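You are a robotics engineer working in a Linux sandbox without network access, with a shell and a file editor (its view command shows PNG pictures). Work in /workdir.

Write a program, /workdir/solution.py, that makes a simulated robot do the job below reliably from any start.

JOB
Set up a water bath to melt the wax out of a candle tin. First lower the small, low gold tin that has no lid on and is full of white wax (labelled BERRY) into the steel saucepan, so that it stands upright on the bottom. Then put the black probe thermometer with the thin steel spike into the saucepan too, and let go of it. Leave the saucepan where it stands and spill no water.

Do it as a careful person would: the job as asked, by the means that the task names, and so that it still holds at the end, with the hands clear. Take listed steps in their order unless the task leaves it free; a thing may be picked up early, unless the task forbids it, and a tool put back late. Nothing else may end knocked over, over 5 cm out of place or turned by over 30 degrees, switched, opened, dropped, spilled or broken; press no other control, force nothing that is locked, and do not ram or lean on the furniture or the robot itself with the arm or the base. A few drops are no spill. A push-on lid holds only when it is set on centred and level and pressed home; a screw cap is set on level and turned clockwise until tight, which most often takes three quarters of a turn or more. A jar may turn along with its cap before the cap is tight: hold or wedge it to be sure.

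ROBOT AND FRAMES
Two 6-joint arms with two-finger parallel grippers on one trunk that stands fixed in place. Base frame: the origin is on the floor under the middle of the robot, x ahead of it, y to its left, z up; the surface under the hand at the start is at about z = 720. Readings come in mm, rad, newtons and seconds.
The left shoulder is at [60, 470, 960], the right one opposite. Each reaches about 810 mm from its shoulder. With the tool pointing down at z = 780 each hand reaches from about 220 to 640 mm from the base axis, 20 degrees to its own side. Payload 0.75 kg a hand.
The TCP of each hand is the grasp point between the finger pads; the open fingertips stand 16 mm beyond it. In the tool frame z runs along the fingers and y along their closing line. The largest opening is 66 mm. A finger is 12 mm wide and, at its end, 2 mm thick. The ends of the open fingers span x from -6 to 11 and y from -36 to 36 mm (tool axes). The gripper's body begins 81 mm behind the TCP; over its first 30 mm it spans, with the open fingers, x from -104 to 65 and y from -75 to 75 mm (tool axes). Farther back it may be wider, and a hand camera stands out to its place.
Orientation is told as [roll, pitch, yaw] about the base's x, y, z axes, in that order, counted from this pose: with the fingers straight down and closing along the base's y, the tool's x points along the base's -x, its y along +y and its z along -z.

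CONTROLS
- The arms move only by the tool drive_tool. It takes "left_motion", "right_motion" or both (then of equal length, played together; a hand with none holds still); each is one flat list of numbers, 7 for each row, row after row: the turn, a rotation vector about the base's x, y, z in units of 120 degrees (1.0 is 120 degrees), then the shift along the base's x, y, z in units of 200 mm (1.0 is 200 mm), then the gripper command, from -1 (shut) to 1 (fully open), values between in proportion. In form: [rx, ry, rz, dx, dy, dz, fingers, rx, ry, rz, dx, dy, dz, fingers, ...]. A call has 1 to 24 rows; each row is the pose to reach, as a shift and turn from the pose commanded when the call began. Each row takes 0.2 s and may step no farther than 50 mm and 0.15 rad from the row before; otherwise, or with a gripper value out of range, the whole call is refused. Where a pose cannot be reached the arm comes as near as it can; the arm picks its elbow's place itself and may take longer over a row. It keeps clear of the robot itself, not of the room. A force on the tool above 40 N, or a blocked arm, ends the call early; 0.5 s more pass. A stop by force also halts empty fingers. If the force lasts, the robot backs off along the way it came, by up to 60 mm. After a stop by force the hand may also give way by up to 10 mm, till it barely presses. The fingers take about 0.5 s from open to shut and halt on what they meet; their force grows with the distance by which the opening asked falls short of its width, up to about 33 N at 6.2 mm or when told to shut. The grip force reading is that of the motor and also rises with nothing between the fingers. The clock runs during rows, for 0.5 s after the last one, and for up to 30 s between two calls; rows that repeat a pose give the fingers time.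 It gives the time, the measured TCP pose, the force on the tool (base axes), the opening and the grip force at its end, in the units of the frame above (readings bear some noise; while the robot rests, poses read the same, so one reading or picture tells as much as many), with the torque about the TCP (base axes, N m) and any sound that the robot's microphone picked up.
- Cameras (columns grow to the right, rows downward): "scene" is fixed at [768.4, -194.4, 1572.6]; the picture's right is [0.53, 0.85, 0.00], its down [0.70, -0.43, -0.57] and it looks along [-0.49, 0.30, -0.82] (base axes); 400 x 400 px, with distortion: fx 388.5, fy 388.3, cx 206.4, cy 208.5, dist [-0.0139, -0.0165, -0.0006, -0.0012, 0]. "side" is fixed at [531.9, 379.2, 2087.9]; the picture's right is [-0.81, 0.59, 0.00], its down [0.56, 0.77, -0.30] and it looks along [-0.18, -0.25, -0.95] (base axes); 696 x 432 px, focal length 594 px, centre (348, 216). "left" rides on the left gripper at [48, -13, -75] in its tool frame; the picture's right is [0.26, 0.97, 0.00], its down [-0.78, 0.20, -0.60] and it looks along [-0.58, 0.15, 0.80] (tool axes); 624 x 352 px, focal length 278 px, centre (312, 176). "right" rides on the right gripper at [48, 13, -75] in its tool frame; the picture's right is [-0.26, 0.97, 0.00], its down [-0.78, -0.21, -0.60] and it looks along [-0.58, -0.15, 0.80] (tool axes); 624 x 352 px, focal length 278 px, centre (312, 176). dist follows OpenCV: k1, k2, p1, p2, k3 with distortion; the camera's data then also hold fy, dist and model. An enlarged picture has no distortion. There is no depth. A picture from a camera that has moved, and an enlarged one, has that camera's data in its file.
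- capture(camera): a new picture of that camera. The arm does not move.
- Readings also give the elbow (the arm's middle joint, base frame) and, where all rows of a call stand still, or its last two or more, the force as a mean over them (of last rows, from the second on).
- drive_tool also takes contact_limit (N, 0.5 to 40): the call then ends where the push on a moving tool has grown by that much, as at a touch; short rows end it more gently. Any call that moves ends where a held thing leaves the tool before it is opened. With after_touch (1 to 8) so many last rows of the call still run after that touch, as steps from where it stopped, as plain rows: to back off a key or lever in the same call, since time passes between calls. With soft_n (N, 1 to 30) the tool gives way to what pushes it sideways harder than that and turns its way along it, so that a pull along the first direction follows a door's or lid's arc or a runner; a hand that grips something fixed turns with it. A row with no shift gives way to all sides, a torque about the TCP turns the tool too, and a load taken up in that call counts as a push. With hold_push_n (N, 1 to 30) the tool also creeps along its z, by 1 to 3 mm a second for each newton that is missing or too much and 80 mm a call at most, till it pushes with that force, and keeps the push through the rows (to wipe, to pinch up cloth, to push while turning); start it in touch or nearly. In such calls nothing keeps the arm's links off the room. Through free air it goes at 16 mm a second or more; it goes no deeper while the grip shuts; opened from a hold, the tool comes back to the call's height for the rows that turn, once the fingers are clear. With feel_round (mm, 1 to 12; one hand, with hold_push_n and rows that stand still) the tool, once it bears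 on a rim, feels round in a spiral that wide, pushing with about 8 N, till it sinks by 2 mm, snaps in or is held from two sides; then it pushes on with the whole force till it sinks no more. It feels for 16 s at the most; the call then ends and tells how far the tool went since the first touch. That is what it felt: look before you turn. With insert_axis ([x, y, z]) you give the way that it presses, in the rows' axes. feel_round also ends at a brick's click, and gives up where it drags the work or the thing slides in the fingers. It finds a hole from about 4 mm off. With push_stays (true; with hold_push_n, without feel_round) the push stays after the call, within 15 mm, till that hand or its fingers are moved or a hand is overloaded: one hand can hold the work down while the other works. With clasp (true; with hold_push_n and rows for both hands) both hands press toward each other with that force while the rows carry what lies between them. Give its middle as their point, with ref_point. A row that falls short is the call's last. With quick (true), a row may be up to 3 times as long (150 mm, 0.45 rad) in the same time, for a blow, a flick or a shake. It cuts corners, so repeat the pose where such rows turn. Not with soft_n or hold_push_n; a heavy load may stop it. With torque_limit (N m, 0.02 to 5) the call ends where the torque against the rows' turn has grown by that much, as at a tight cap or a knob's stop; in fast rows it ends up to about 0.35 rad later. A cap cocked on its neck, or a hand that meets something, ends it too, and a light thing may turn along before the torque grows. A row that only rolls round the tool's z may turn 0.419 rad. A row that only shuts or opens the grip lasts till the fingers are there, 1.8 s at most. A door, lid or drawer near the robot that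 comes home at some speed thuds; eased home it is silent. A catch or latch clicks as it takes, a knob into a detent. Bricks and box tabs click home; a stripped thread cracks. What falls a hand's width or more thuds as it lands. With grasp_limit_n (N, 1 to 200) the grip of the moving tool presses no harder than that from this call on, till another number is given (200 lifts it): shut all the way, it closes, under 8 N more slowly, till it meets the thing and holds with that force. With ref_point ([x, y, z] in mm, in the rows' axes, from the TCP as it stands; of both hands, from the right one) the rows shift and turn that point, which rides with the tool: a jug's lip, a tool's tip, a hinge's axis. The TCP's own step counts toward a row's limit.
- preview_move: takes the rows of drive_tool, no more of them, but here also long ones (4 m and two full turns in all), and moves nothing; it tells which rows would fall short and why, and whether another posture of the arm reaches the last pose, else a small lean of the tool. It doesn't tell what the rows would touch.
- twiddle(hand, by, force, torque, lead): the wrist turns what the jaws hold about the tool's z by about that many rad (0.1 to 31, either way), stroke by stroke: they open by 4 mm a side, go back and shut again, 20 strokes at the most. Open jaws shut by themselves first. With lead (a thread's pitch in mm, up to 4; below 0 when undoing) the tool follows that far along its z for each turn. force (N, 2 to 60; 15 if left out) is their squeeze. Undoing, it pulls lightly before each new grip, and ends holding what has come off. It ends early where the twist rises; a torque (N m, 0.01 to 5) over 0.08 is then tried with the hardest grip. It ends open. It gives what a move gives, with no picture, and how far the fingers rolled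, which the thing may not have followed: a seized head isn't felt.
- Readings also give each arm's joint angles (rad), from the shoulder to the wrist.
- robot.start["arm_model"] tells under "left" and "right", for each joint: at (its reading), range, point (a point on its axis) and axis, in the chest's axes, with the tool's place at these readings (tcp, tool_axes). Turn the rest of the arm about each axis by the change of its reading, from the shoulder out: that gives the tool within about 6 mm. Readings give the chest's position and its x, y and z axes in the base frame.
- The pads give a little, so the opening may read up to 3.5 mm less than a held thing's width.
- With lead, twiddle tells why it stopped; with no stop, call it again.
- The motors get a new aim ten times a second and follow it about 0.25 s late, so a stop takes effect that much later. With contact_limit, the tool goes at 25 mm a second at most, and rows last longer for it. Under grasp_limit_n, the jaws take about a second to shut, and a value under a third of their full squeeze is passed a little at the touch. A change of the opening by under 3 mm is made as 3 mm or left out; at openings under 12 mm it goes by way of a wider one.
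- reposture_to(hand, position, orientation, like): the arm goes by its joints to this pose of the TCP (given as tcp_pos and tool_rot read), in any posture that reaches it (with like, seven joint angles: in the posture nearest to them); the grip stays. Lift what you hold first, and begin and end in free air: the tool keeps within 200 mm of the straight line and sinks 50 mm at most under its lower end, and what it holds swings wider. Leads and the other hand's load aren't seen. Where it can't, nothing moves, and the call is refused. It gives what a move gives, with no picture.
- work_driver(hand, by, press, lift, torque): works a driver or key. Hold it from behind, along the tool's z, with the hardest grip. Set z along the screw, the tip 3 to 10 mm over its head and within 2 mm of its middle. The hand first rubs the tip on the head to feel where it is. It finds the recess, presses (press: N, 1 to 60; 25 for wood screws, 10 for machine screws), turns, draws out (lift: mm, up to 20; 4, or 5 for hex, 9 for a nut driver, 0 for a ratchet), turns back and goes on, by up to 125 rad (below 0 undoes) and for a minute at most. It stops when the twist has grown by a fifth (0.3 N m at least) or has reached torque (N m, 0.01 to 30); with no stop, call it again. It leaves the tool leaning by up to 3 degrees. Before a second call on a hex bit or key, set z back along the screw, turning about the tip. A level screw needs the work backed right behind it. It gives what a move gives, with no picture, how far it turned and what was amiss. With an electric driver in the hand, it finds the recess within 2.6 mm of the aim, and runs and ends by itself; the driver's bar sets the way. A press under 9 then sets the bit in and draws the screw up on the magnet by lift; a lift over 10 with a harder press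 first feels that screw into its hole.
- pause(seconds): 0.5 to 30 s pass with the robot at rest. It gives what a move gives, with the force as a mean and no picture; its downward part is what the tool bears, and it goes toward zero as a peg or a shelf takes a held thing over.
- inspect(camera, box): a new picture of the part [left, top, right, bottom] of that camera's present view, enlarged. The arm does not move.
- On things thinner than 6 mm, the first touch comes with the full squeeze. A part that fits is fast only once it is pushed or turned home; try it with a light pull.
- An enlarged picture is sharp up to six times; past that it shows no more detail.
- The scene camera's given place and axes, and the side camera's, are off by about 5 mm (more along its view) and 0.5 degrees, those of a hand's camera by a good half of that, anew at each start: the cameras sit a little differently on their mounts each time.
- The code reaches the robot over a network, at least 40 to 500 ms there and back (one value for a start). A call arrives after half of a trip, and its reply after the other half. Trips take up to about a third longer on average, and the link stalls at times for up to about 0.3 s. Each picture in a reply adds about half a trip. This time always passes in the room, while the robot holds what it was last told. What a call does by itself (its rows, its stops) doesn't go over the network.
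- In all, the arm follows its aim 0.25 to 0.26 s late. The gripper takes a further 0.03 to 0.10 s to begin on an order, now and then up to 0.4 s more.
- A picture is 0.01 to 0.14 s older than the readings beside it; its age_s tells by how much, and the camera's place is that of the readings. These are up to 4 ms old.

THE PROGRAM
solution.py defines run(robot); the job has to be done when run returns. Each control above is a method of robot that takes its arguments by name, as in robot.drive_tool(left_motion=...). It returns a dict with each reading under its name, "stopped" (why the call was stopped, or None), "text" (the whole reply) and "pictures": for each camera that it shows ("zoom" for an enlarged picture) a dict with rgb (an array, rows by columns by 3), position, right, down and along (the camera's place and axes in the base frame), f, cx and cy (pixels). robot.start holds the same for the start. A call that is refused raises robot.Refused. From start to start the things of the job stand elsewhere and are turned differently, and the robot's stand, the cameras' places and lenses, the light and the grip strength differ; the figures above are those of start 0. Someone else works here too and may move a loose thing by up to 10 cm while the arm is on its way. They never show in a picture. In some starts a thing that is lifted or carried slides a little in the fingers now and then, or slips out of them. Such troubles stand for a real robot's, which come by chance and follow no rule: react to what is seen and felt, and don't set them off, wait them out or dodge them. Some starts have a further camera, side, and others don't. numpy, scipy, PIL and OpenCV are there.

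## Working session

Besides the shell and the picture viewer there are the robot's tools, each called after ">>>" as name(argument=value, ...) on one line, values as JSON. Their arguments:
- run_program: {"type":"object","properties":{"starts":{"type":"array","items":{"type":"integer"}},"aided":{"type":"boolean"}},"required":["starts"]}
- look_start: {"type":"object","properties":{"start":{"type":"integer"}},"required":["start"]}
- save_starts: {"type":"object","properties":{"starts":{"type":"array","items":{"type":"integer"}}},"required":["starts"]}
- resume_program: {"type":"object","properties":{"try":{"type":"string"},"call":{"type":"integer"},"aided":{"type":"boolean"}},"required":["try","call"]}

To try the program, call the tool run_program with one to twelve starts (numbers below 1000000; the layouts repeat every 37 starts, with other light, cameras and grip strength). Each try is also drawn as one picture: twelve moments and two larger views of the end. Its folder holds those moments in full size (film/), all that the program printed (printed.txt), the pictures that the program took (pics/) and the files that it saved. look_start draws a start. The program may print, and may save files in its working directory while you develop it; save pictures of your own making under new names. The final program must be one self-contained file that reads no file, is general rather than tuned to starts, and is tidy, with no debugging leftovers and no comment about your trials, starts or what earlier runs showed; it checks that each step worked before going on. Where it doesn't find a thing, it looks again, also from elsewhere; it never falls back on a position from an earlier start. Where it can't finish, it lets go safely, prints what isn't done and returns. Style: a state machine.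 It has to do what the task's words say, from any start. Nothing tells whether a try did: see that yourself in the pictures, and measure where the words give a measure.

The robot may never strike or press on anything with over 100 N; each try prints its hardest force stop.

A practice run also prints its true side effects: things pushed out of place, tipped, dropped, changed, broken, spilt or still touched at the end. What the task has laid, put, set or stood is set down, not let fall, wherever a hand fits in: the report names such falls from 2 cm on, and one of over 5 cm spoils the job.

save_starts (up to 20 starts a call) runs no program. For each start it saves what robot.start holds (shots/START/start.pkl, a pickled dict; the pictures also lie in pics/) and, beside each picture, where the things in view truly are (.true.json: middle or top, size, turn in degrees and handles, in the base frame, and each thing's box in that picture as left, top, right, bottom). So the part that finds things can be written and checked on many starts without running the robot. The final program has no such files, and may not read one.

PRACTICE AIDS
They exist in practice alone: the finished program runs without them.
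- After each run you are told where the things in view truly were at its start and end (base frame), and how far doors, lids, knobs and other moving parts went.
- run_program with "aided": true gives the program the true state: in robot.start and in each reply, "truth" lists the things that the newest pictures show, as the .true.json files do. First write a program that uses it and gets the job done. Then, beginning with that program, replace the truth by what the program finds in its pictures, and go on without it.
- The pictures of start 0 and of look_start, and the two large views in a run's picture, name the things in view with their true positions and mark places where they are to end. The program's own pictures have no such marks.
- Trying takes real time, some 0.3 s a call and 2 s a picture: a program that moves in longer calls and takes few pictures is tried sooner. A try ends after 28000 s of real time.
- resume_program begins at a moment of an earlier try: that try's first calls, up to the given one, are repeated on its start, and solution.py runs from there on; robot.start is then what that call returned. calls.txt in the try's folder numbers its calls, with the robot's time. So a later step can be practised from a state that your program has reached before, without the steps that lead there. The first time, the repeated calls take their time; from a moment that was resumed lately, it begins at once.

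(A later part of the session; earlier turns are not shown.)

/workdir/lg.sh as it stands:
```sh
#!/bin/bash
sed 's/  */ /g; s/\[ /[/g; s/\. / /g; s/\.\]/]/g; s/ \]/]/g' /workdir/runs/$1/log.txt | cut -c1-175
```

```bash
cd /workdir && ./lg.sh 032_start107 | grep -E 'sauce' | cut -c1-100; ./lg.sh 032_start107 | awk '/== bring.*left therm/{p=1} p' | grep -v 'fit.*therm' | cut -c1-170 | head -30; echo; ./lg.sh 032_start110 | grep -E 'sauce|== (set|appr|lost)' | cut -c1-90
```

```text
 fit o004 sauce ok sup 0.49 seen 1.00 [335.4 220.9 720] d [2.4 -1.1 0] n [0 0] yaw 0
 fit o008 sauce ok sup 0.89 seen 0.74 [349.8 238.2 724.3] d [14.4 17.3 4.3] n [-0.2 -3.8] yaw 88
 fit o015 sauce ok sup 0.97 seen 0.39 [348.8 225.5 718.9] d [-0.2 1.1 -4.5] n [-3.5 0.1] yaw 88
 fit o017 sauce ok sup 0.96 seen 0.75 [350.4 223 723.6] d [6.8 -2.6 5] n [-0.5 0.6] yaw 88
 fit o031 sauce ok sup 0.70 seen 0.23 [338.8 220.4 716.9] d [-9.9 -4.8 -6.1] n [1.8 1.8] yaw 88
 fit o031 sauce NO sup 0.12 seen 0.50 [128.8 142.1 743.9] d [-1 -5 20.9] n [-0.9 -0.5] yaw -0
 fit o031 sauce NO sup 0.29 seen 0.14 [332.9 323.9 716.1] d [5.2 -12.3 -6.9] n [-0.4 -0.2] yaw -0
 fit o033 sauce ok sup 0.84 seen 0.78 [348.9 228 717.8] d [0.1 2.8 -5.2] n [1.5 1] yaw 88
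== bring t99 left thermometer cost 4.7 src [322.9 -0.5 718] hold [-1.3 0.2 17.3] [-0 -8.9 -0.3] place [364.8 159.9 798.6] 90 skew [-5.5 -0.9 0]
 l t100 cmd [0 0 100.8] [0 0 0] got [3.7 -6.3 100] [-0.2 -0.3 -0.1] at [323.3 -4.4 869.2] F [0 0 -7] op 20.1 
 l t104 cmd [21.4 153.3 45.7] [-22.8 18.1 72] got [21.4 148.7 60.9] [-18.3 19.6 73] at [344.7 144.3 930.1] F [10 -11 -2] op 20.1 
 fit o031 sauce ok sup 0.70 seen 0.23 [338.8 220.4 716.9] d [-9.9 -4.8 -6.1] n [1.8 1.8] yaw 88
 fit o031 sauce NO sup 0.12 seen 0.50 [128.8 142.1 743.9] d [-1 -5 20.9] n [-0.9 -0.5] yaw -0
 fit o031 sauce NO sup 0.29 seen 0.14 [332.9 323.9 716.1] d [5.2 -12.3 -6.9] n [-0.4 -0.2] yaw -0
== set_down t104 left thermometer cost 4.7 src [322.9 -0.5 718] hold [-0.5 0.4 16.2] [-0 -9.8 -0.3] place [348.2 161.2 797.1] 75 skew [-5.5 -0.9 0]
 l t107 cmd [5 24.1 -108.6] [-0.7 1.6 -1] got [3.6 22.4 -93.7] [-1.9 0.9 -0.3] at [348.3 166.7 836.4] F [0 -4 6] op 20.1 
 l t108 cmd [1.4 1.7 -14.9] [1.1 0.5 -0.6] got [1.1 2.3 -15.6] [0.6 0.2 -0.5] at [349.4 169 820.8] F [-1 -1 5] op 20.1 
 l t109 cmd [-0 -0 -3] [0 0 0] got [0 0.9 -3.2] [0.4 -0 -0.3] at [349.4 169.9 817.6] F [-2 -1 6] op 20.1 
 l t110 cmd [-0 -0 -3] [0 0 0] got [0.9 -0.1 -2] [-0.2 -0.1 0.2] at [350.3 169.8 815.6] F [2 -4 6] op 20.1 
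 l t110 cmd [-0 -0 -3] [0 0 0] got [0.1 -0.1 -3.3] [0 0.1 -0.2] at [350.4 169.7 812.3] F [0 -3 6] op 20.1 
 l t111 cmd [-0 -0 -3] [0 0 0] got [0.3 0 -2.1] [-0 -0.1 0.1] at [350.7 169.7 810.2] F [0 -2 10] op 20.1 
 l t112 cmd [-0 -0 -3] [0 0 0] got [0.7 -0.3 -0.4] [-0.1 -0.3 -0.5] at [351.4 169.4 809.8] F [-2 1 12] op 20.1 
 l t113 cmd [0 0 3.3] [0 0 0] got [0.1 0.1 -0.1] [-0.1 0 0.2] at [351.5 169.5 809.7] F [-3 3 6] op 20.1 
== release t113 left thermometer cost 4.7 src [322.9 -0.5 718] hold [-0.5 0.4 16.2] [-0.1 -9.6 -0.5] place [348.2 161.2 797.1] 75 skew [-5.5 -0.9 0]
 l t114 cmd [0 0 0] [0 0 0] got [0.1 0.5 -0.8] [0.2 0.1 0.2] at [351.6 170 808.9] F [-2 1 3] op 28.9 
 l t116 cmd [5.3 22.2 66.2] [0.2 0.2 0] got [0.5 26.4 49.2] [1.4 1.8 -0.4] at [352.1 196.4 858.1] F [-1 0 -9] op 28.9 
 l t116 cmd [4.8 -4.2 17] [-1.4 -1.8 0.2] got [5.9 -4.2 16.9] [-1.2 -1.5 0.5] at [358 192.2 875] F [0 0 -9] op 28.9 
== check_pan t116 left thermometer cost 4.7 src [322.9 -0.5 718] hold [-0.5 0.4 16.2] [-0.1 -9.6 -0.5] place [348.2 161.2 797.1] 75 skew [-5.5 -0.9 0]
 l t118 cmd [0 0 10] [0 0 0] got [0.6 0.3 11] [0 -0.2 0.1] at [358.6 192.5 886] F [0 0 -9] op 66.1 
 l t119 cmd [-43.2 -24.3 44] [18.2 -6.2 -14.3] got [-39.6 -25.4 48.4] [16.7 -7 -15.3] at [319 167.1 934.4] F [-2 4 -7] op 66.1 
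 fit o033 sauce ok sup 0.84 seen 0.78 [348.9 228 717.8] d [0.1 2.8 -5.2] n [1.5 1] yaw 88
 fit o033 candl ok sup 0.86 seen 1.00 [325.7 226.4 724.2] d [-0.4 2 -1.5] n [0.2 -1.9] yaw 0
== finish t119 left [] cost 4.7 src [322.9 -0.5 718] hold [-0.5 0.4 16.2] [-0.1 -9.6 -0.5] place [348.2 161.2 797.1] 75 skew [-3.7 -1.1 0]
 l t124 cmd [-18.9 302.9 95.6] [1.7 7.9 -58.9] got [-19.7 298.6 99.4] [-2.2 2.5 -59.2] at [299.3 465.7 1033.8] F [1 -1 -8] op 66.1 

 fit o004 sauce ok sup 0.58 seen 1.00 [384.1 282.4 720] d [0.1 0.4 0] n [0 0] yaw 0
== approach t7 right candle tin cost 6.9 src [466.4 -49.9 720] hold [0.9 0.8 26.1] [-4 -10
== approach t17 right candle tin cost 5.7 src [404.8 -42 716.6] hold [2 0 26] [0 -5 0] pla
== set_down t40 right candle tin cost 5.7 src [404.2 -43.6 718.8] hold [2 -0 23.7] [0.4 -4
 fit o019 sauce ok sup 0.62 seen 0.70 [369.9 284.5 719] d [-14.2 2.2 -1] n [1.9 3] yaw -94
 fit o019 sauce ok sup 0.63 seen 0.71 [369.9 284.5 719] d [-2.1 -6.9 -1] n [1.9 3] yaw -0
== approach t64 left candle tin cost 1.6 src [319.9 1 718.5] hold [3 0 25.8] [0 0 0] place
== lost t88 left candle tin cost 1.6 src [318.2 9.6 720] hold [2.2 -0.3 26] [0.5 0.2 0.1] 
== approach t96 left candle tin cost 2.2 src [324.8 1.8 720] hold [4 0 25.5] [0 5 0] place
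 fit o036 sauce ok sup 0.90 seen 0.37 [378.6 297.3 719.1] d [1.7 2.2 -2.1] n [0.3 1.3] yaw
== set_down t122 left candle tin cost 2.2 src [321.8 13 719.1] hold [1.2 -0.3 28.9] [0.4 1
 fit o038 sauce ok sup 0.83 seen 0.74 [374.1 302.5 719] d [-4.9 3.2 -0] n [1.6 -1.6] yaw -
== approach t144 right thermometer cost 5.8 src [296.4 -156.9 720] hold [1.7 0 19.1] [0 -7
== set_down t175 right thermometer cost 5.8 src [296.4 -152.7 718.4] hold [-0.1 -0.2 21.7]
== approach t195 left thermometer cost 2.7 src [297.9 -22.1 718.8] hold [0.4 0 19.2] [0 -1
 fit o052 sauce ok sup 0.65 seen 0.28 [371.2 293.6 721.1] d [-8.6 -2.9 0.3] n [0.7 -0.3] y
 fit o052 sauce NO sup 0.08 seen 0.48 [294.6 433.1 730.5] d [10.8 4.5 9.7] n [-0.3 0.2] ya
 fit o052 sauce ok sup 0.65 seen 0.28 [371.5 293.8 720.8] d [-17.3 30.2 -0] n [0.5 -0.5] y
== set_down t221 left thermometer cost 2.7 src [295.7 -7.3 717.1] hold [0.8 -0.2 18] [-0.1
 fit o054 sauce ok sup 0.70 seen 0.75 [368.1 295.2 720.6] d [-4.1 2 -0.5] n [1.5 1] yaw -9
 fit o054 sauce ok sup 0.70 seen 0.74 [368.2 295.1 720.6] d [-4.1 -1 -0.5] n [1.4 1] yaw -
```

```bash
cd /workdir && ./lg.sh 032_start103 | awk '/== lost/{p=1} p' | grep -E '==|fit.* ok ' | cut -c1-135 | head -42
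```

```text
== lost t104 left thermometer cost 5.9 src [345.3 -98.9 721.4] hold [-3.1 -1 21.4] [5.1 -21.4 1] place [369.5 198.3 796.5] 30 skew [2.1
== search t108 left thermometer cost 5.9 src [345.3 -98.9 721.4] hold [-3.1 -1 21.4] [5.1 -21.4 1] place [369.5 198.3 796.5] 30 skew [2
== survey t112 left thermometer cost 5.9 src [345.3 -98.9 721.4] hold [-3.1 -1 21.4] [5.1 -21.4 1] place [369.5 198.3 796.5] 30 skew [2
 fit o033 therm ok sup 0.69 seen 0.98 [370.7 -92.7 720] d [-1.3 -0.7 0] n [0 0] yaw -95
== plan t112 left thermometer cost 5.9 src [345.3 -98.9 721.4] hold [-3.1 -1 21.4] [5.1 -21.4 1] place [369.5 198.3 796.5] 30 skew [2.1
== approach t112 right thermometer cost 6.8 src [370.7 -92.7 720] hold [1.7 0 19.1] [0 -7 0] place [300 -40 720] -15 skew [-0.5 -1.4 0]
 fit o035 therm ok sup 0.83 seen 1.00 [375.8 -94.4 716.8] d [5.1 -1.8 -3.2] n [0 0] yaw -97
 fit o036 therm ok sup 0.57 seen 0.94 [375.7 -96 714.9] d [-0.1 -1.6 -1.9] n [0.3 2.8] yaw -96
 fit o036 therm ok sup 0.81 seen 0.92 [375.8 -95.9 714.9] d [-0 -1.5 -1.8] n [0.3 2.6] yaw -96
 fit o037 therm ok sup 0.57 seen 0.96 [376 -96.8 716.9] d [0.2 -1.3 2] n [0.3 2.8] yaw -96
 fit o037 therm ok sup 0.81 seen 0.92 [379.1 -87 731.8] d [3.3 8.5 16.9] n [-1.1 -8.8] yaw -98
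 fit o038 therm ok sup 0.55 seen 1.00 [375.3 -97 716] d [-3.6 -8.5 -15.7] n [0 0] yaw -97
 fit o038 therm ok sup 0.75 seen 1.00 [375.2 -97.1 715.7] d [-3.7 -8.6 -16.1] n [0 0] yaw -97
 fit o038 therm ok sup 0.76 seen 1.00 [375.4 -96.8 716.3] d [-3.5 -4.3 -15.4] n [0 0] yaw -97
== plan t138 right thermometer cost 6.8 src [375.2 -97.1 715.7] hold [1.7 0 19.1] [0 -7 0] place [300 -40 720] -15 skew [-0.5 -1.4 0]
== approach t138 right thermometer cost 7.4 src [375.2 -97.1 715.7] hold [1.7 0 19.1] [0 -7 0] place [300 -40 720] -15 skew [-0.5 -1.4 
 fit o039 therm ok sup 0.81 seen 1.00 [376 -94.2 716.5] d [0.8 2.9 0.9] n [0 0] yaw -97
 fit o040 therm ok sup 0.57 seen 0.95 [375 -96.8 714.2] d [-1 -2.6 -2.4] n [0.3 3] yaw -96
 fit o040 therm ok sup 0.81 seen 0.93 [375 -96.8 714.2] d [-1 -2.6 -2.4] n [0.3 3] yaw -96
 fit o041 therm ok sup 0.54 seen 0.96 [375.8 -96.8 716.5] d [0.7 -0.5 2.4] n [0.3 2.7] yaw -96
 fit o041 therm ok sup 0.83 seen 0.92 [378.9 -87 731.6] d [3.8 9.3 17.4] n [-1.1 -8.8] yaw -98
 fit o042 therm ok sup 0.52 seen 1.00 [375.1 -96.6 716.2] d [-3.6 -8.1 -15.2] n [0 0] yaw -97
 fit o042 therm ok sup 0.77 seen 1.00 [374.9 -96.8 715.7] d [-3.7 -8.3 -15.7] n [0 0] yaw -97
 fit o042 therm ok sup 0.77 seen 1.00 [374.5 -97.4 714.4] d [-4.2 -4.8 -17.1] n [0 0] yaw -97
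== plan t160 right thermometer cost 7.4 src [374.9 -96.8 715.7] hold [1.7 0 19.1] [0 -7 0] place [300 -40 720] -15 skew [-0.5 -1.4 0]
== approach t160 right thermometer cost 8.9 src [374.9 -96.8 715.7] hold [1.7 0 19.1] [0 -7 0] place [300 -40 720] -15 skew [-0.5 -1.4 
 fit o043 therm ok sup 0.82 seen 1.00 [376.2 -94.4 716.4] d [1.3 2.5 0.7] n [0 0] yaw -97
 fit o044 therm ok sup 0.56 seen 0.94 [375.8 -96.5 715.1] d [-0.4 -2.2 -1.3] n [0.4 3.4] yaw -96
 fit o044 therm ok sup 0.82 seen 0.92 [375.9 -96.3 714.8] d [-0.4 -2 -1.5] n [0.3 2.8] yaw -96
 fit o045 therm ok sup 0.54 seen 0.96 [376 -97.6 716.5] d [0.1 -1.8 1.7] n [0.3 3] yaw -96
 fit o045 therm ok sup 0.83 seen 0.92 [379.3 -87.8 730.7] d [3.4 8.1 15.9] n [-1 -8.1] yaw -98
 fit o046 therm ok sup 0.56 seen 1.00 [375.6 -96.9 715.9] d [-3.5 -7.7 -14.7] n [0 0] yaw -97
 fit o046 therm ok sup 0.76 seen 1.00 [375.4 -97.1 715.3] d [-3.7 -7.9 -15.3] n [0 0] yaw -97
 fit o046 therm ok sup 0.76 seen 1.00 [375.1 -97.6 714] d [-4.1 -4.4 -16.6] n [0 0] yaw -97
== plan t182 right thermometer cost 8.9 src [375.4 -97.1 715.3] hold [1.7 0 19.1] [0 -7 0] place [300 -40 720] -15 skew [-0.5 -1.4 0]
== approach t188 left thermometer cost 9.1 src [375.4 -97.1 715.3] hold [-0.8 -1.8 23.8] [9.9 -20.9 1.8] place [369.5 198.3 796.5] 30 s
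 fit o047 therm ok sup 0.80 seen 1.00 [379 -89.9 721.1] d [3.6 7.2 5.8] n [0 0] yaw -94
 fit o047 therm ok sup 0.81 seen 1.00 [379.1 -90 721.1] d [3.6 7.1 5.8] n [0 0] yaw -94
 fit o047 therm ok sup 0.80 seen 1.00 [379.1 -89.9 721.1] d [-4.4 1.2 5.8] n [0 0] yaw -94
 fit o048 therm ok sup 0.56 seen 0.95 [378.1 -90.7 719.2] d [-0.9 -0.8 -1.9] n [0.1 1.3] yaw -94
 fit o048 therm ok sup 0.88 seen 0.92 [374.3 -77.2 733.4] d [-4.7 12.7 12.2] n [-0.3 -5.9] yaw -92
 fit o049 therm ok sup 0.57 seen 1.00 [377.8 -89.2 721.6] d [3.5 -10.9 -11.8] n [0 0.3] yaw -94
```

```bash
cd /workdir && ls && wc -l src/*.py && cat mk.sh
```

```text
__pycache__
dev.py
devlib.py
dg.sh
e1.py
e10.py
e11.py
e12.py
e13.py
e14.py
e15.py
e16.py
e17.py
e18.py
e19.py
e2.py
e20.py
e21.py
e3.py
e4.py
e5.py
e6.py
e7.py
e8.py
e9.py
edit.py
ev.sh
final_v1.py
final_v2.py
lg.sh
lib0.py
mk.sh
mont.py
p0.py
pics
res.py
runs
shots
slides.py
solution.py
src
src_v1
src_v2
src_v3
src_v4
src_v5
src_v6
src_v7
src_v8
start0
t1.py
t2.py
t3.py
t4.py
t5.py
t6.py
t7.py
t8.py
t9.py
tools_list.py
u1.py
u10.py
u11.py
u12.py
u13.py
u14.py
u15.py
u16.py
u17.py
u18.py
u19.py
u2.py
u20.py
u21.py
u22.py
u23.py
u24.py
u25.py
u26.py
u27.py
u28.py
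u29.py
u3.py
u30.py
u31.py
u32.py
u33.py
u34.py
u35.py
u4.py
u5.py
u6.py
u7.py
u8.py
u9.py
v
wax.pkl
  113 src/a_base.py
  512 src/b_vision.py
  212 src/c_arm.py
  282 src/d_plan.py
  447 src/e_job.py
   65 src/z_dev.py
 1631 total
#!/bin/bash
cd /workdir; if [ "$1" = final ]; then cat src/[a-y]_*.py > solution.py; else cat src/[a-z]_*.py > solution.py; fi
if [ "$1" = drop ]; then sed -i "s/DROP = None/DROP = \"$2\"/" solution.py; fi
python3 -m py_compile solution.py && wc -l solution.py
```

```bash
cd /workdir && cat src/e_job.py
```

```text
# ---------------------------------------------------------------- the job

GRIPPED_OPENING = {Tin: (48.0, 62.0), Probe: (12.0, 26.0)}
MOST_SLIDE = {Tin: 10.0, Probe: 4.0}
HEADROOM = {Tin: 16.0, Probe: 35.0}              # under the stand or the pan's handle
# The stages of an approach: the hand's height over its grip, how exactly it goes there,
# and how far from where it was expected the thing may then be seen.
STAGES = {Tin: ((110, 8, 35), (72, 5, 20), (40, 2.5, 20), (21, 2.5, 8), (3, 2.5, 8)),
          Probe: ((110, 8, 35), (65, 5, 20), (32, 2.5, 20), (8, 2.5, 8))}
LOOKOUTS = [np.array([x, side * y, TABLE]) for side in (-1, 1)
            for x, y in ((330, 330), (510, 330), (510, 110), (330, 110))]
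MOST_STEPS, MOST_STOPS, MOST_SWEEPS, MOST_DOUBTS = 180, 8, 3, 4


class Job:
    """The state machine. Each state is a method that returns the next one, or None at the end."""

    def __init__(self, robot):
        self.robot, self.readings = robot, dict(robot.start)
        self.arms = [Arm(robot, name, self.readings) for name in ("left", "right")]
        self.fixed_cameras = [name for name in ("scene", "side") if name in robot.start["pictures"]]
        self.world = World()
        self.where = self.world.where
        self.to_do = [Tin, Probe]
        self.carry = None
        self.pan_seen_by = None
        self.misses = []                 # things, and places where a hand's camera did not find them
        self.sweeps = 0
        self.doubts = 0                  # how often a thing was put back as a precaution

    @property
    def thing(self):
        return self.to_do[0]

    @property
    def arm(self):
        return self.carry.arm

    @property
    def missing(self):
        return [thing for thing in [Pan] + self.to_do if thing not in self.where]

    def run(self):
        state, steps = self.survey, 0
        try:
            while state and steps < MOST_STEPS and sum(arm.stops for arm in self.arms) < MOST_STOPS:
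                state, steps = state(), steps + 1
        except self.robot.Refused as refusal:
            print("A call was refused:", refusal)
        self.finish()

    def finish(self):
        """Set down whatever is held, clear the hands and tell how things stand."""
        if self.to_do and self.carry and self.holding():
            self.put_back()
            self.let_go()
        for arm in self.arms:
            arm.park()
        if self.to_do:
            print("Not done: not seen to be in the saucepan:", ", ".join(thing.name for thing in self.to_do))
        else:
            print("Done: the tin stands in the saucepan and the thermometer leans in it.")

    # ---- seeing

    def fixed_view(self, camera):
        reply = self.robot.capture(camera=camera)
        self.readings.update(reply)
        return View(reply["pictures"][camera], hidden=[solid for arm in self.arms for solid in arm.solids()])

    def find_with_fixed(self, camera, view, thing):
        """Rough places in the whole view, each tested in an enlarged picture.
        One where a hand has missed the thing comes last, and after two misses it is left out."""
        def misses_at(pose):
            return sum(what is thing and np.linalg.norm((pose.at - at)[:2]) < 25 for what, at in self.misses)

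        height, width = view.channels.shape[:2]
        for rough in sorted(thing.candidates(view, MAP_MIDDLE, 330, 5), key=misses_at):
            outline = view.project(rough.points(drum(thing.size, 2 * thing.middle)))
            box = np.clip([outline.min(0), outline.max(0)], 0, [width, height]).astype(int)
            if np.min(box[1] - box[0]) < 16 or misses_at(rough) > 1:
                continue
            reply = self.robot.inspect(camera=camera, box=box.ravel().tolist())
            zoom = View(reply["pictures"]["zoom"], hidden=self.world.handle_solids())
            fit = locate(zoom, thing, rough.at, 20, thing.spread(0, 0), 1)
            if fit:
                return Pan.with_handle(view, fit.pose) if thing is Pan else fit.pose
        return None

    def find_with_hand(self, arm, view, thing, near, learn=True, following=False):
        """The thing as this hand's camera sees it near the given pose, or None.
        One that the camera is following is taken to be still there while it is hidden."""
        if thing.is_aloft(near):
            return self.find_leaning(view, near)
        if following and view.share_in_view(near.points(thing.edges(near.local(view.camera.at))[:, :3])) < 0.3:
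            return near
        spread = thing.spread(10, arm.skew_doubt if learn else 0)
        fit = best_fit(view, thing, [near], spread, 0.05 if thing is Pan or following else 0.25, 0.16 * following)
        if thing is Probe and (fit is None or fit.support < 0.8):
            fit = better(fit, best_fit(view, thing, thing.variants(near), spread))
        if fit is None or fit.support < 0.8:
            fit = better(fit, locate(view, thing, near.at, 110, spread))
        if fit is None:
            return None
        if fit.seen < 0.25:              # enough to tell that it has not been moved, but no more
            return near
        pose = fit.pose
        if learn and fit.seen > 0.5 and fit.support > thing.least_support and fit.look is not ProbeRolled:
            error = np.cross(UP, pose.axes[:, 2])
            if thing is Probe:
                error = pose.axes[:, 1] * (error @ pose.axes[:, 1])
            pose = arm.learn_tilt(pose, error)
            view.camera = arm.tool @ arm.mount
        pose = thing.levelled(pose)
        return pose if thing is Probe else Pose(pose.at, near.axes)

    def look_down(self, arm, target, distance, away=0.0, hidden=()):
        """Bring this hand's camera over target, turned by about away; its view, or None."""
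        goal = arm.vantage(target, distance, lean_and_yaw(arm.tool.axes)[1] + away)
        if goal is None:
            return None
        self.make_way(arm)
        arm.asked_opening = FULL_OPENING
        return arm.look(hidden) if arm.travel(goal, CROSSING_HEIGHT, 6) else None

    def find_leaning(self, view, guess):
        """The thermometer where it leans on the pan's rim (or only seems to, and lies beside it), or None."""
        pan, spread = self.where[Pan], [6, 6, 5, 0, 0.05, 0.08]
        fit = guess and best_fit(view, ProbeLeaning, ProbeLeaning.variants(guess), spread, slack=0.06)
        if not fit or fit.support < 0.7:
            starts = [pose for poses in leaning_families(pan) for pose in ProbeLeaning.likeliest(view, poses, 3)]
            fit = better(fit, best_fit(view, ProbeLeaning, starts, spread, least_seen=0.8))
        if fit is None or self.world.in_pan(Probe, fit.pose):
            return fit and fit.pose
        flat = locate(view, Probe, np.append(fit.pose.at[:2], pan.at[2]), 90, Probe.spread(10, 0.03))
        if flat and flat.support > fit.support:
            return Probe.levelled(flat.pose)
        return fit.pose if fit.support > Probe.least_support else None

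    def find_tin_in_pan(self, view):
        """The tin if it stands upright on the pan's bottom, or None."""
        bottom = self.where[Pan].at + PAN_FLOOR * UP
        fit = locate(view, Tin, bottom, 60, Tin.spread(5, 0.03), 3)
        if fit is None or abs(fit.pose.at[2] - bottom[2]) > 10 or fit.pose.axes[2, 2] < np.cos(8 * DEG):
            return None
        return Tin.levelled(fit.pose) if self.world.in_pan(Tin, fit.pose) else None

    def look_into_pan(self, arm, things):
        """Note the places of the pan and of these things in it, looking from other sides too if need be.
        Gives what was not seen."""
        unseen = [Pan] + things
        for away in (0.0, 1.0, -2.0):
            view = self.look_down(arm, self.where[Pan].at + PAN_RIM * UP, 120, away)
            pan = view and self.find_with_hand(arm, view, Pan, self.where[Pan])
            if pan:
                self.world.shift_pan(pan)
                self.pan_seen_by = arm
                poses = {thing: self.find_tin_in_pan(view) if thing is Tin
                         else self.find_leaning(view, self.where.get(Probe)) for thing in unseen if thing is not Pan}
                self.where.update({thing: pose for thing, pose in poses.items() if pose})
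                unseen = [thing for thing, pose in poses.items() if not pose]
            if not unseen:
                break
        return unseen

    def forget(self, things):
        for thing in things:
            self.where.pop(thing, None)
            if thing is Pan:
                self.pan_seen_by = None

    def note_miss(self, thing):
        self.misses.append((thing, self.where[thing].at))
        self.forget([thing])

    def look_again(self):
        """The state in which to look for a thing that is no longer under the hand."""
        near_pan = self.world.from_pan(self.arm.tool.at) < PAN_OUTER + (25 if self.thing is Tin else 150)
        return self.recover if near_pan else self.search

    def holding(self):
        low, high = GRIPPED_OPENING[self.thing]
        return self.arm.asked_opening == 0 and low < self.arm.opening < high

    def check_hold(self, view):
        """Note how the thing now sits in the fingers and blank it out of the view. False if it was not seen."""
        held = self.arm.tool @ self.carry.hold.inverse()
        look = ProbeAloft if self.thing is Probe else Tin
        spread = [4, 1.5, 3, 0, 0.08, 0.02] if self.thing is Probe else [4, 4, 4, 0.06, 0.06, 0]
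        slid = [held.shifted(-share * MOST_SLIDE[self.thing] * UP) for share in (0.7, 1.5)]
        swung = [held @ Pose(np.zeros(3), turn(angle * ACROSS)) for angle in (-0.4, -0.2, 0.2, 0.4)]
        fit = best_fit(view, look, [held], spread)
        for starts in (slid, swung):
            fit = better(fit, best_fit(view, look, starts, spread))
        if fit:
            held = fit.pose
            self.carry.hold = held.inverse() @ self.arm.tool
        for solid in self.thing.solids(3.0):
            view.hide(held.points(solid))
        return fit is not None

    # ---- moving

    def nearest_arm(self, point):
        return min(self.arms, key=lambda arm: np.linalg.norm(point - arm.shoulder))

    def make_way(self, arm):
        for other in self.arms:
            if other is not arm:
                other.park()

    def above_place(self):
        """The hand's pose before it lowers its load. A spike enters the pan well short of the far wall."""
        carry = self.carry
        if not carry.into_pan:
            return (carry.place @ carry.hold).shifted(35 * UP)
        short = yawed(carry.place.yaw) @ AHEAD * (20 if self.thing is Probe else 0)
        return (carry.place @ carry.hold).shifted((PAN_RIM + 15) * UP - short)

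    def touch_down(self):
        """Sink till the thing is felt to rest or, if it may not be pressed, to just short of its place."""
        arm, carry = self.arm, self.carry
        above = arm.tool.at[2] - (carry.place @ carry.hold).at[2]
        return arm.sink(above + 18 if carry.may_press else above - 5) or not carry.may_press

    def let_go(self):
        self.where[self.thing] = self.arm.tool @ self.carry.hold.inverse()
        self.arm.fingers(NARROW_OPENING[self.thing])
        self.arm.back_off(70)

    # ---- states

    def survey(self):
        """Find whatever is not known, with the fixed cameras."""
        views = []
        for camera in self.fixed_cameras:
            views.append(self.fixed_view(camera))
            for thing in self.missing:
                pose = self.find_with_fixed(camera, views[-1], thing)
                if pose:
                    self.where[thing] = pose
        if self.missing:
            return self.search
        if self.world.room is None or self.misses:
            self.world.map_table(views)
        return self.plan

    def search(self):
        """Clear the fixed cameras' view; if that was done, go over the table with the hands' cameras."""
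        if any([arm.park() for arm in self.arms]):
            return self.survey
        self.sweeps += 1
        if self.sweeps > MOST_SWEEPS:
            return None
        for target in LOOKOUTS:
            arm = self.nearest_arm(target)
            view = self.look_down(arm, target, 165, hidden=self.world.handle_solids())
            for thing in self.missing if view else ():
                fit = locate(view, thing, target, 170, thing.spread(10, arm.skew_doubt), 3)
                if fit:
                    pose = thing.levelled(fit.pose)
                    self.where[thing] = Pan.with_handle(view, pose) if thing is Pan else pose
            if not self.missing:
                return self.survey
        self.misses.clear()
        return self.recover if self.missing[0] is self.thing else self.search

    def plan(self):
        """Choose the next carry: which arm, which hold and which place."""
        if self.missing:
            return self.survey
        if self.world.in_pan(self.thing, self.where[self.thing]):
            return self.check_pan
        carry = self.world.plan(self.thing, self.arms)
        if carry is None:
            self.forget([self.thing])
            return self.search
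        self.carry = carry
        self.make_way(carry.arm)
        return self.view_pan if carry.into_pan and self.pan_seen_by is not carry.arm else self.approach

    def view_pan(self):
        """The hand that is to fill the pan sees it first, while nothing in the fingers hides it."""
        if Pan in self.look_into_pan(self.arm, [] if self.thing is Tin else [Tin]):
            self.note_miss(Pan)
        return self.plan

    def approach(self):
        """Come down on the thing in stages, looking at each, till the open fingers stand around it."""
        arm, carry, thing = self.arm, self.carry, self.thing
        arm.asked_opening = approach_opening(thing, carry.source)
        for stage, (height, within, leeway) in enumerate(STAGES[thing]):
            grip = carry.source @ carry.hold
            goal = grip.shifted(-height * grip.axes[:, 2])
            if stage == 0:
                arrived = arm.travel(goal.shifted(25 * goal.axes[:, 0]), CROSSING_HEIGHT, within)
            else:
                arrived = arm.descend(goal, within)
            if arrived and height < 10:
                arm.sink(arm.tool.at[2] - grip.at[2] + 3 * thing.is_aloft(carry.source))
            view = arm.look(self.world.handle_solids())
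            seen = self.find_with_hand(arm, view, thing, carry.source, learn=stage in (1, 2), following=stage > 0)
            if seen is None:
                self.note_miss(thing)
                break
            moved = np.linalg.norm((seen.at - carry.source.at)[:2]) + 40 * abs(wrap(seen.yaw - carry.source.yaw))
            self.where[thing] = carry.source = seen
            carry.may_press = carry.may_press or thing is Tin or Probe.shows_buttons(view, seen)
            if moved > leeway or not arrived:
                break
        else:
            return self.grasp
        self.world.setbacks.append((arm, grip))
        arm.back_off(max(100 - height, 0))
        return self.plan if seen else self.look_again()

    def grasp(self):
        """Shut the fingers, which centres the thing between them, lift it a little and see that it sits deep."""
        arm, carry, planned = self.arm, self.carry, self.carry.hold
        arm.fingers(0.0)
        if not self.holding():
            self.world.setbacks.append((arm, arm.tool))
            return self.lost
        self.sweeps = 0
        hold = carry.source.inverse() @ arm.tool
        carry.hold = hold.shifted(-hold.axes[:, 1] * ((hold.at - planned.at) @ hold.axes[:, 1]))
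        way_out = self.world.way_out(arm, self.thing, carry.hold)
        arm.move(arm.tool.shifted((HEADROOM[self.thing] if way_out.any() else 35) * UP), step=15)
        arm.move(arm.tool.shifted(way_out), 6, step=20)
        carry.source = carry.source.shifted(way_out)
        seen = self.check_hold(arm.look())
        if not self.holding():
            return self.lost
        firm = seen and (planned.at - carry.hold.at) @ planned.axes[:, 2] < MOST_SLIDE[self.thing]
        if firm or self.doubts >= MOST_DOUBTS:
            return self.bring
        self.doubts += 1
        return self.put_back

    def bring(self):
        """Carry the thing to just above its place, as low as is safe, and check hold and pan from there."""
        arm, carry, thing = self.arm, self.carry, self.thing
        carry.tries += 1
        if carry.into_pan:
            carry.place = self.world.best_place_in_pan(arm, thing, carry.hold)
        elif abs(carry.source.at[2] - TABLE) < 15:
            carry.place = Pose(np.append(carry.place.at[:2], carry.source.at[2]), carry.place.axes)
        if carry.place is None or carry.tries > 3:
            return self.put_back
        goal = self.above_place()
        arrived = arm.travel(goal, self.world.crossing_height(arm, goal, thing, carry.hold), 30)
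        view = arm.look()
        if not self.holding():
            return self.lost
        self.check_hold(view)
        if not arrived:
            return self.bring
        pan = self.find_with_hand(arm, view, Pan, self.where[Pan]) if carry.into_pan else None
        if pan:
            shift = self.world.shift_pan(pan)
            carry.place = carry.place.shifted(shift)
            return self.set_down if np.linalg.norm(shift) < 25 else self.bring
        if carry.into_pan and self.doubts < MOST_DOUBTS:
            self.doubts, self.pan_seen_by = self.doubts + 2, None
            return self.put_back
        return self.set_down

    def set_down(self):
        """Lower the thing, making up for any slide in the fingers, till it rests."""
        arm, carry, outline = self.arm, self.carry, body_points(self.thing)
        if carry.into_pan and np.linalg.norm((self.above_place().at - arm.tool.at)[:2]) > 12:
            arm.move(self.above_place(), 20)
        for _ in range(3):
            goal = carry.place @ carry.hold
            arrived = arm.descend(goal.shifted(10 * UP), 2.5)
            view = arm.look()
            if not self.holding():
                return self.release if arm.miss(goal)[0] < 15 else self.lost
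            self.check_hold(view)
            astray = (arm.tool @ carry.hold.inverse()).points(outline) - carry.place.points(outline)
            in_line = np.abs(astray - astray[:, 2].mean() * UP).max() < 7
            if in_line or not arrived:
                break
        resting = not arrived and in_line and astray[:, 2].mean() < 5
        if resting or (arrived and self.touch_down()) or not self.holding():
            return self.release
        arm.move(arm.tool.raised_to(CROSSING_HEIGHT + 20))
        return self.bring

    def put_back(self):
        """Set the thing down where it was taken, to begin afresh."""
        arm, carry = self.arm, self.carry
        carry.place, carry.into_pan = carry.source, False
        goal = (carry.place @ carry.hold).shifted(12 * UP)
        if arm.miss(goal)[0] > 45:
            arm.travel(goal.shifted(25 * UP), CROSSING_HEIGHT + 20)
        if not self.holding():
            return self.lost
        if arm.descend(goal, 3):
            self.touch_down()
        return self.release

    def release(self):
        self.let_go()
        if self.carry.into_pan:
            return self.check_pan
        arm, thing = self.arm, self.thing
        seen = self.find_with_hand(arm, arm.look(), thing, thing.levelled(self.where.pop(thing)), learn=False)
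        if seen:
            self.where[thing] = seen
        return self.plan

    def lost(self):
        """The fingers are empty: the thing has slipped out, or was missed."""
        arm = self.arm
        print(f"The {self.thing.name} is not in the fingers; looking for it again.")
        arm.fingers(NARROW_OPENING[self.thing])
        arm.move(arm.tool.raised_to(CROSSING_HEIGHT))
        self.forget([self.thing])
        return self.look_again()

    def recover(self):
        """See whether the thing has fallen into or against the pan."""
        unseen = self.look_into_pan(self.pan_seen_by or self.nearest_arm(self.where[Pan].at), [self.thing])
        self.forget(unseen)
        return self.search if unseen else self.plan

    def check_pan(self):
        """A step counts as done only when the pan is seen to hold all that it should by now."""
        expected = [Tin] if self.thing is Tin else [Tin, Probe]
        unseen = self.look_into_pan(self.pan_seen_by or self.nearest_arm(self.where[Pan].at), expected)
        if self.thing in unseen:
            self.forget({Pan, self.thing} & set(unseen))
            return self.search
        if not self.world.in_pan(self.thing, self.where[self.thing]):
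            return self.plan
        if self.thing is Probe:
            self.to_do = unseen
            return None
        self.to_do.remove(Tin)
        return self.plan


def run(robot):
    Job(robot).run()
```

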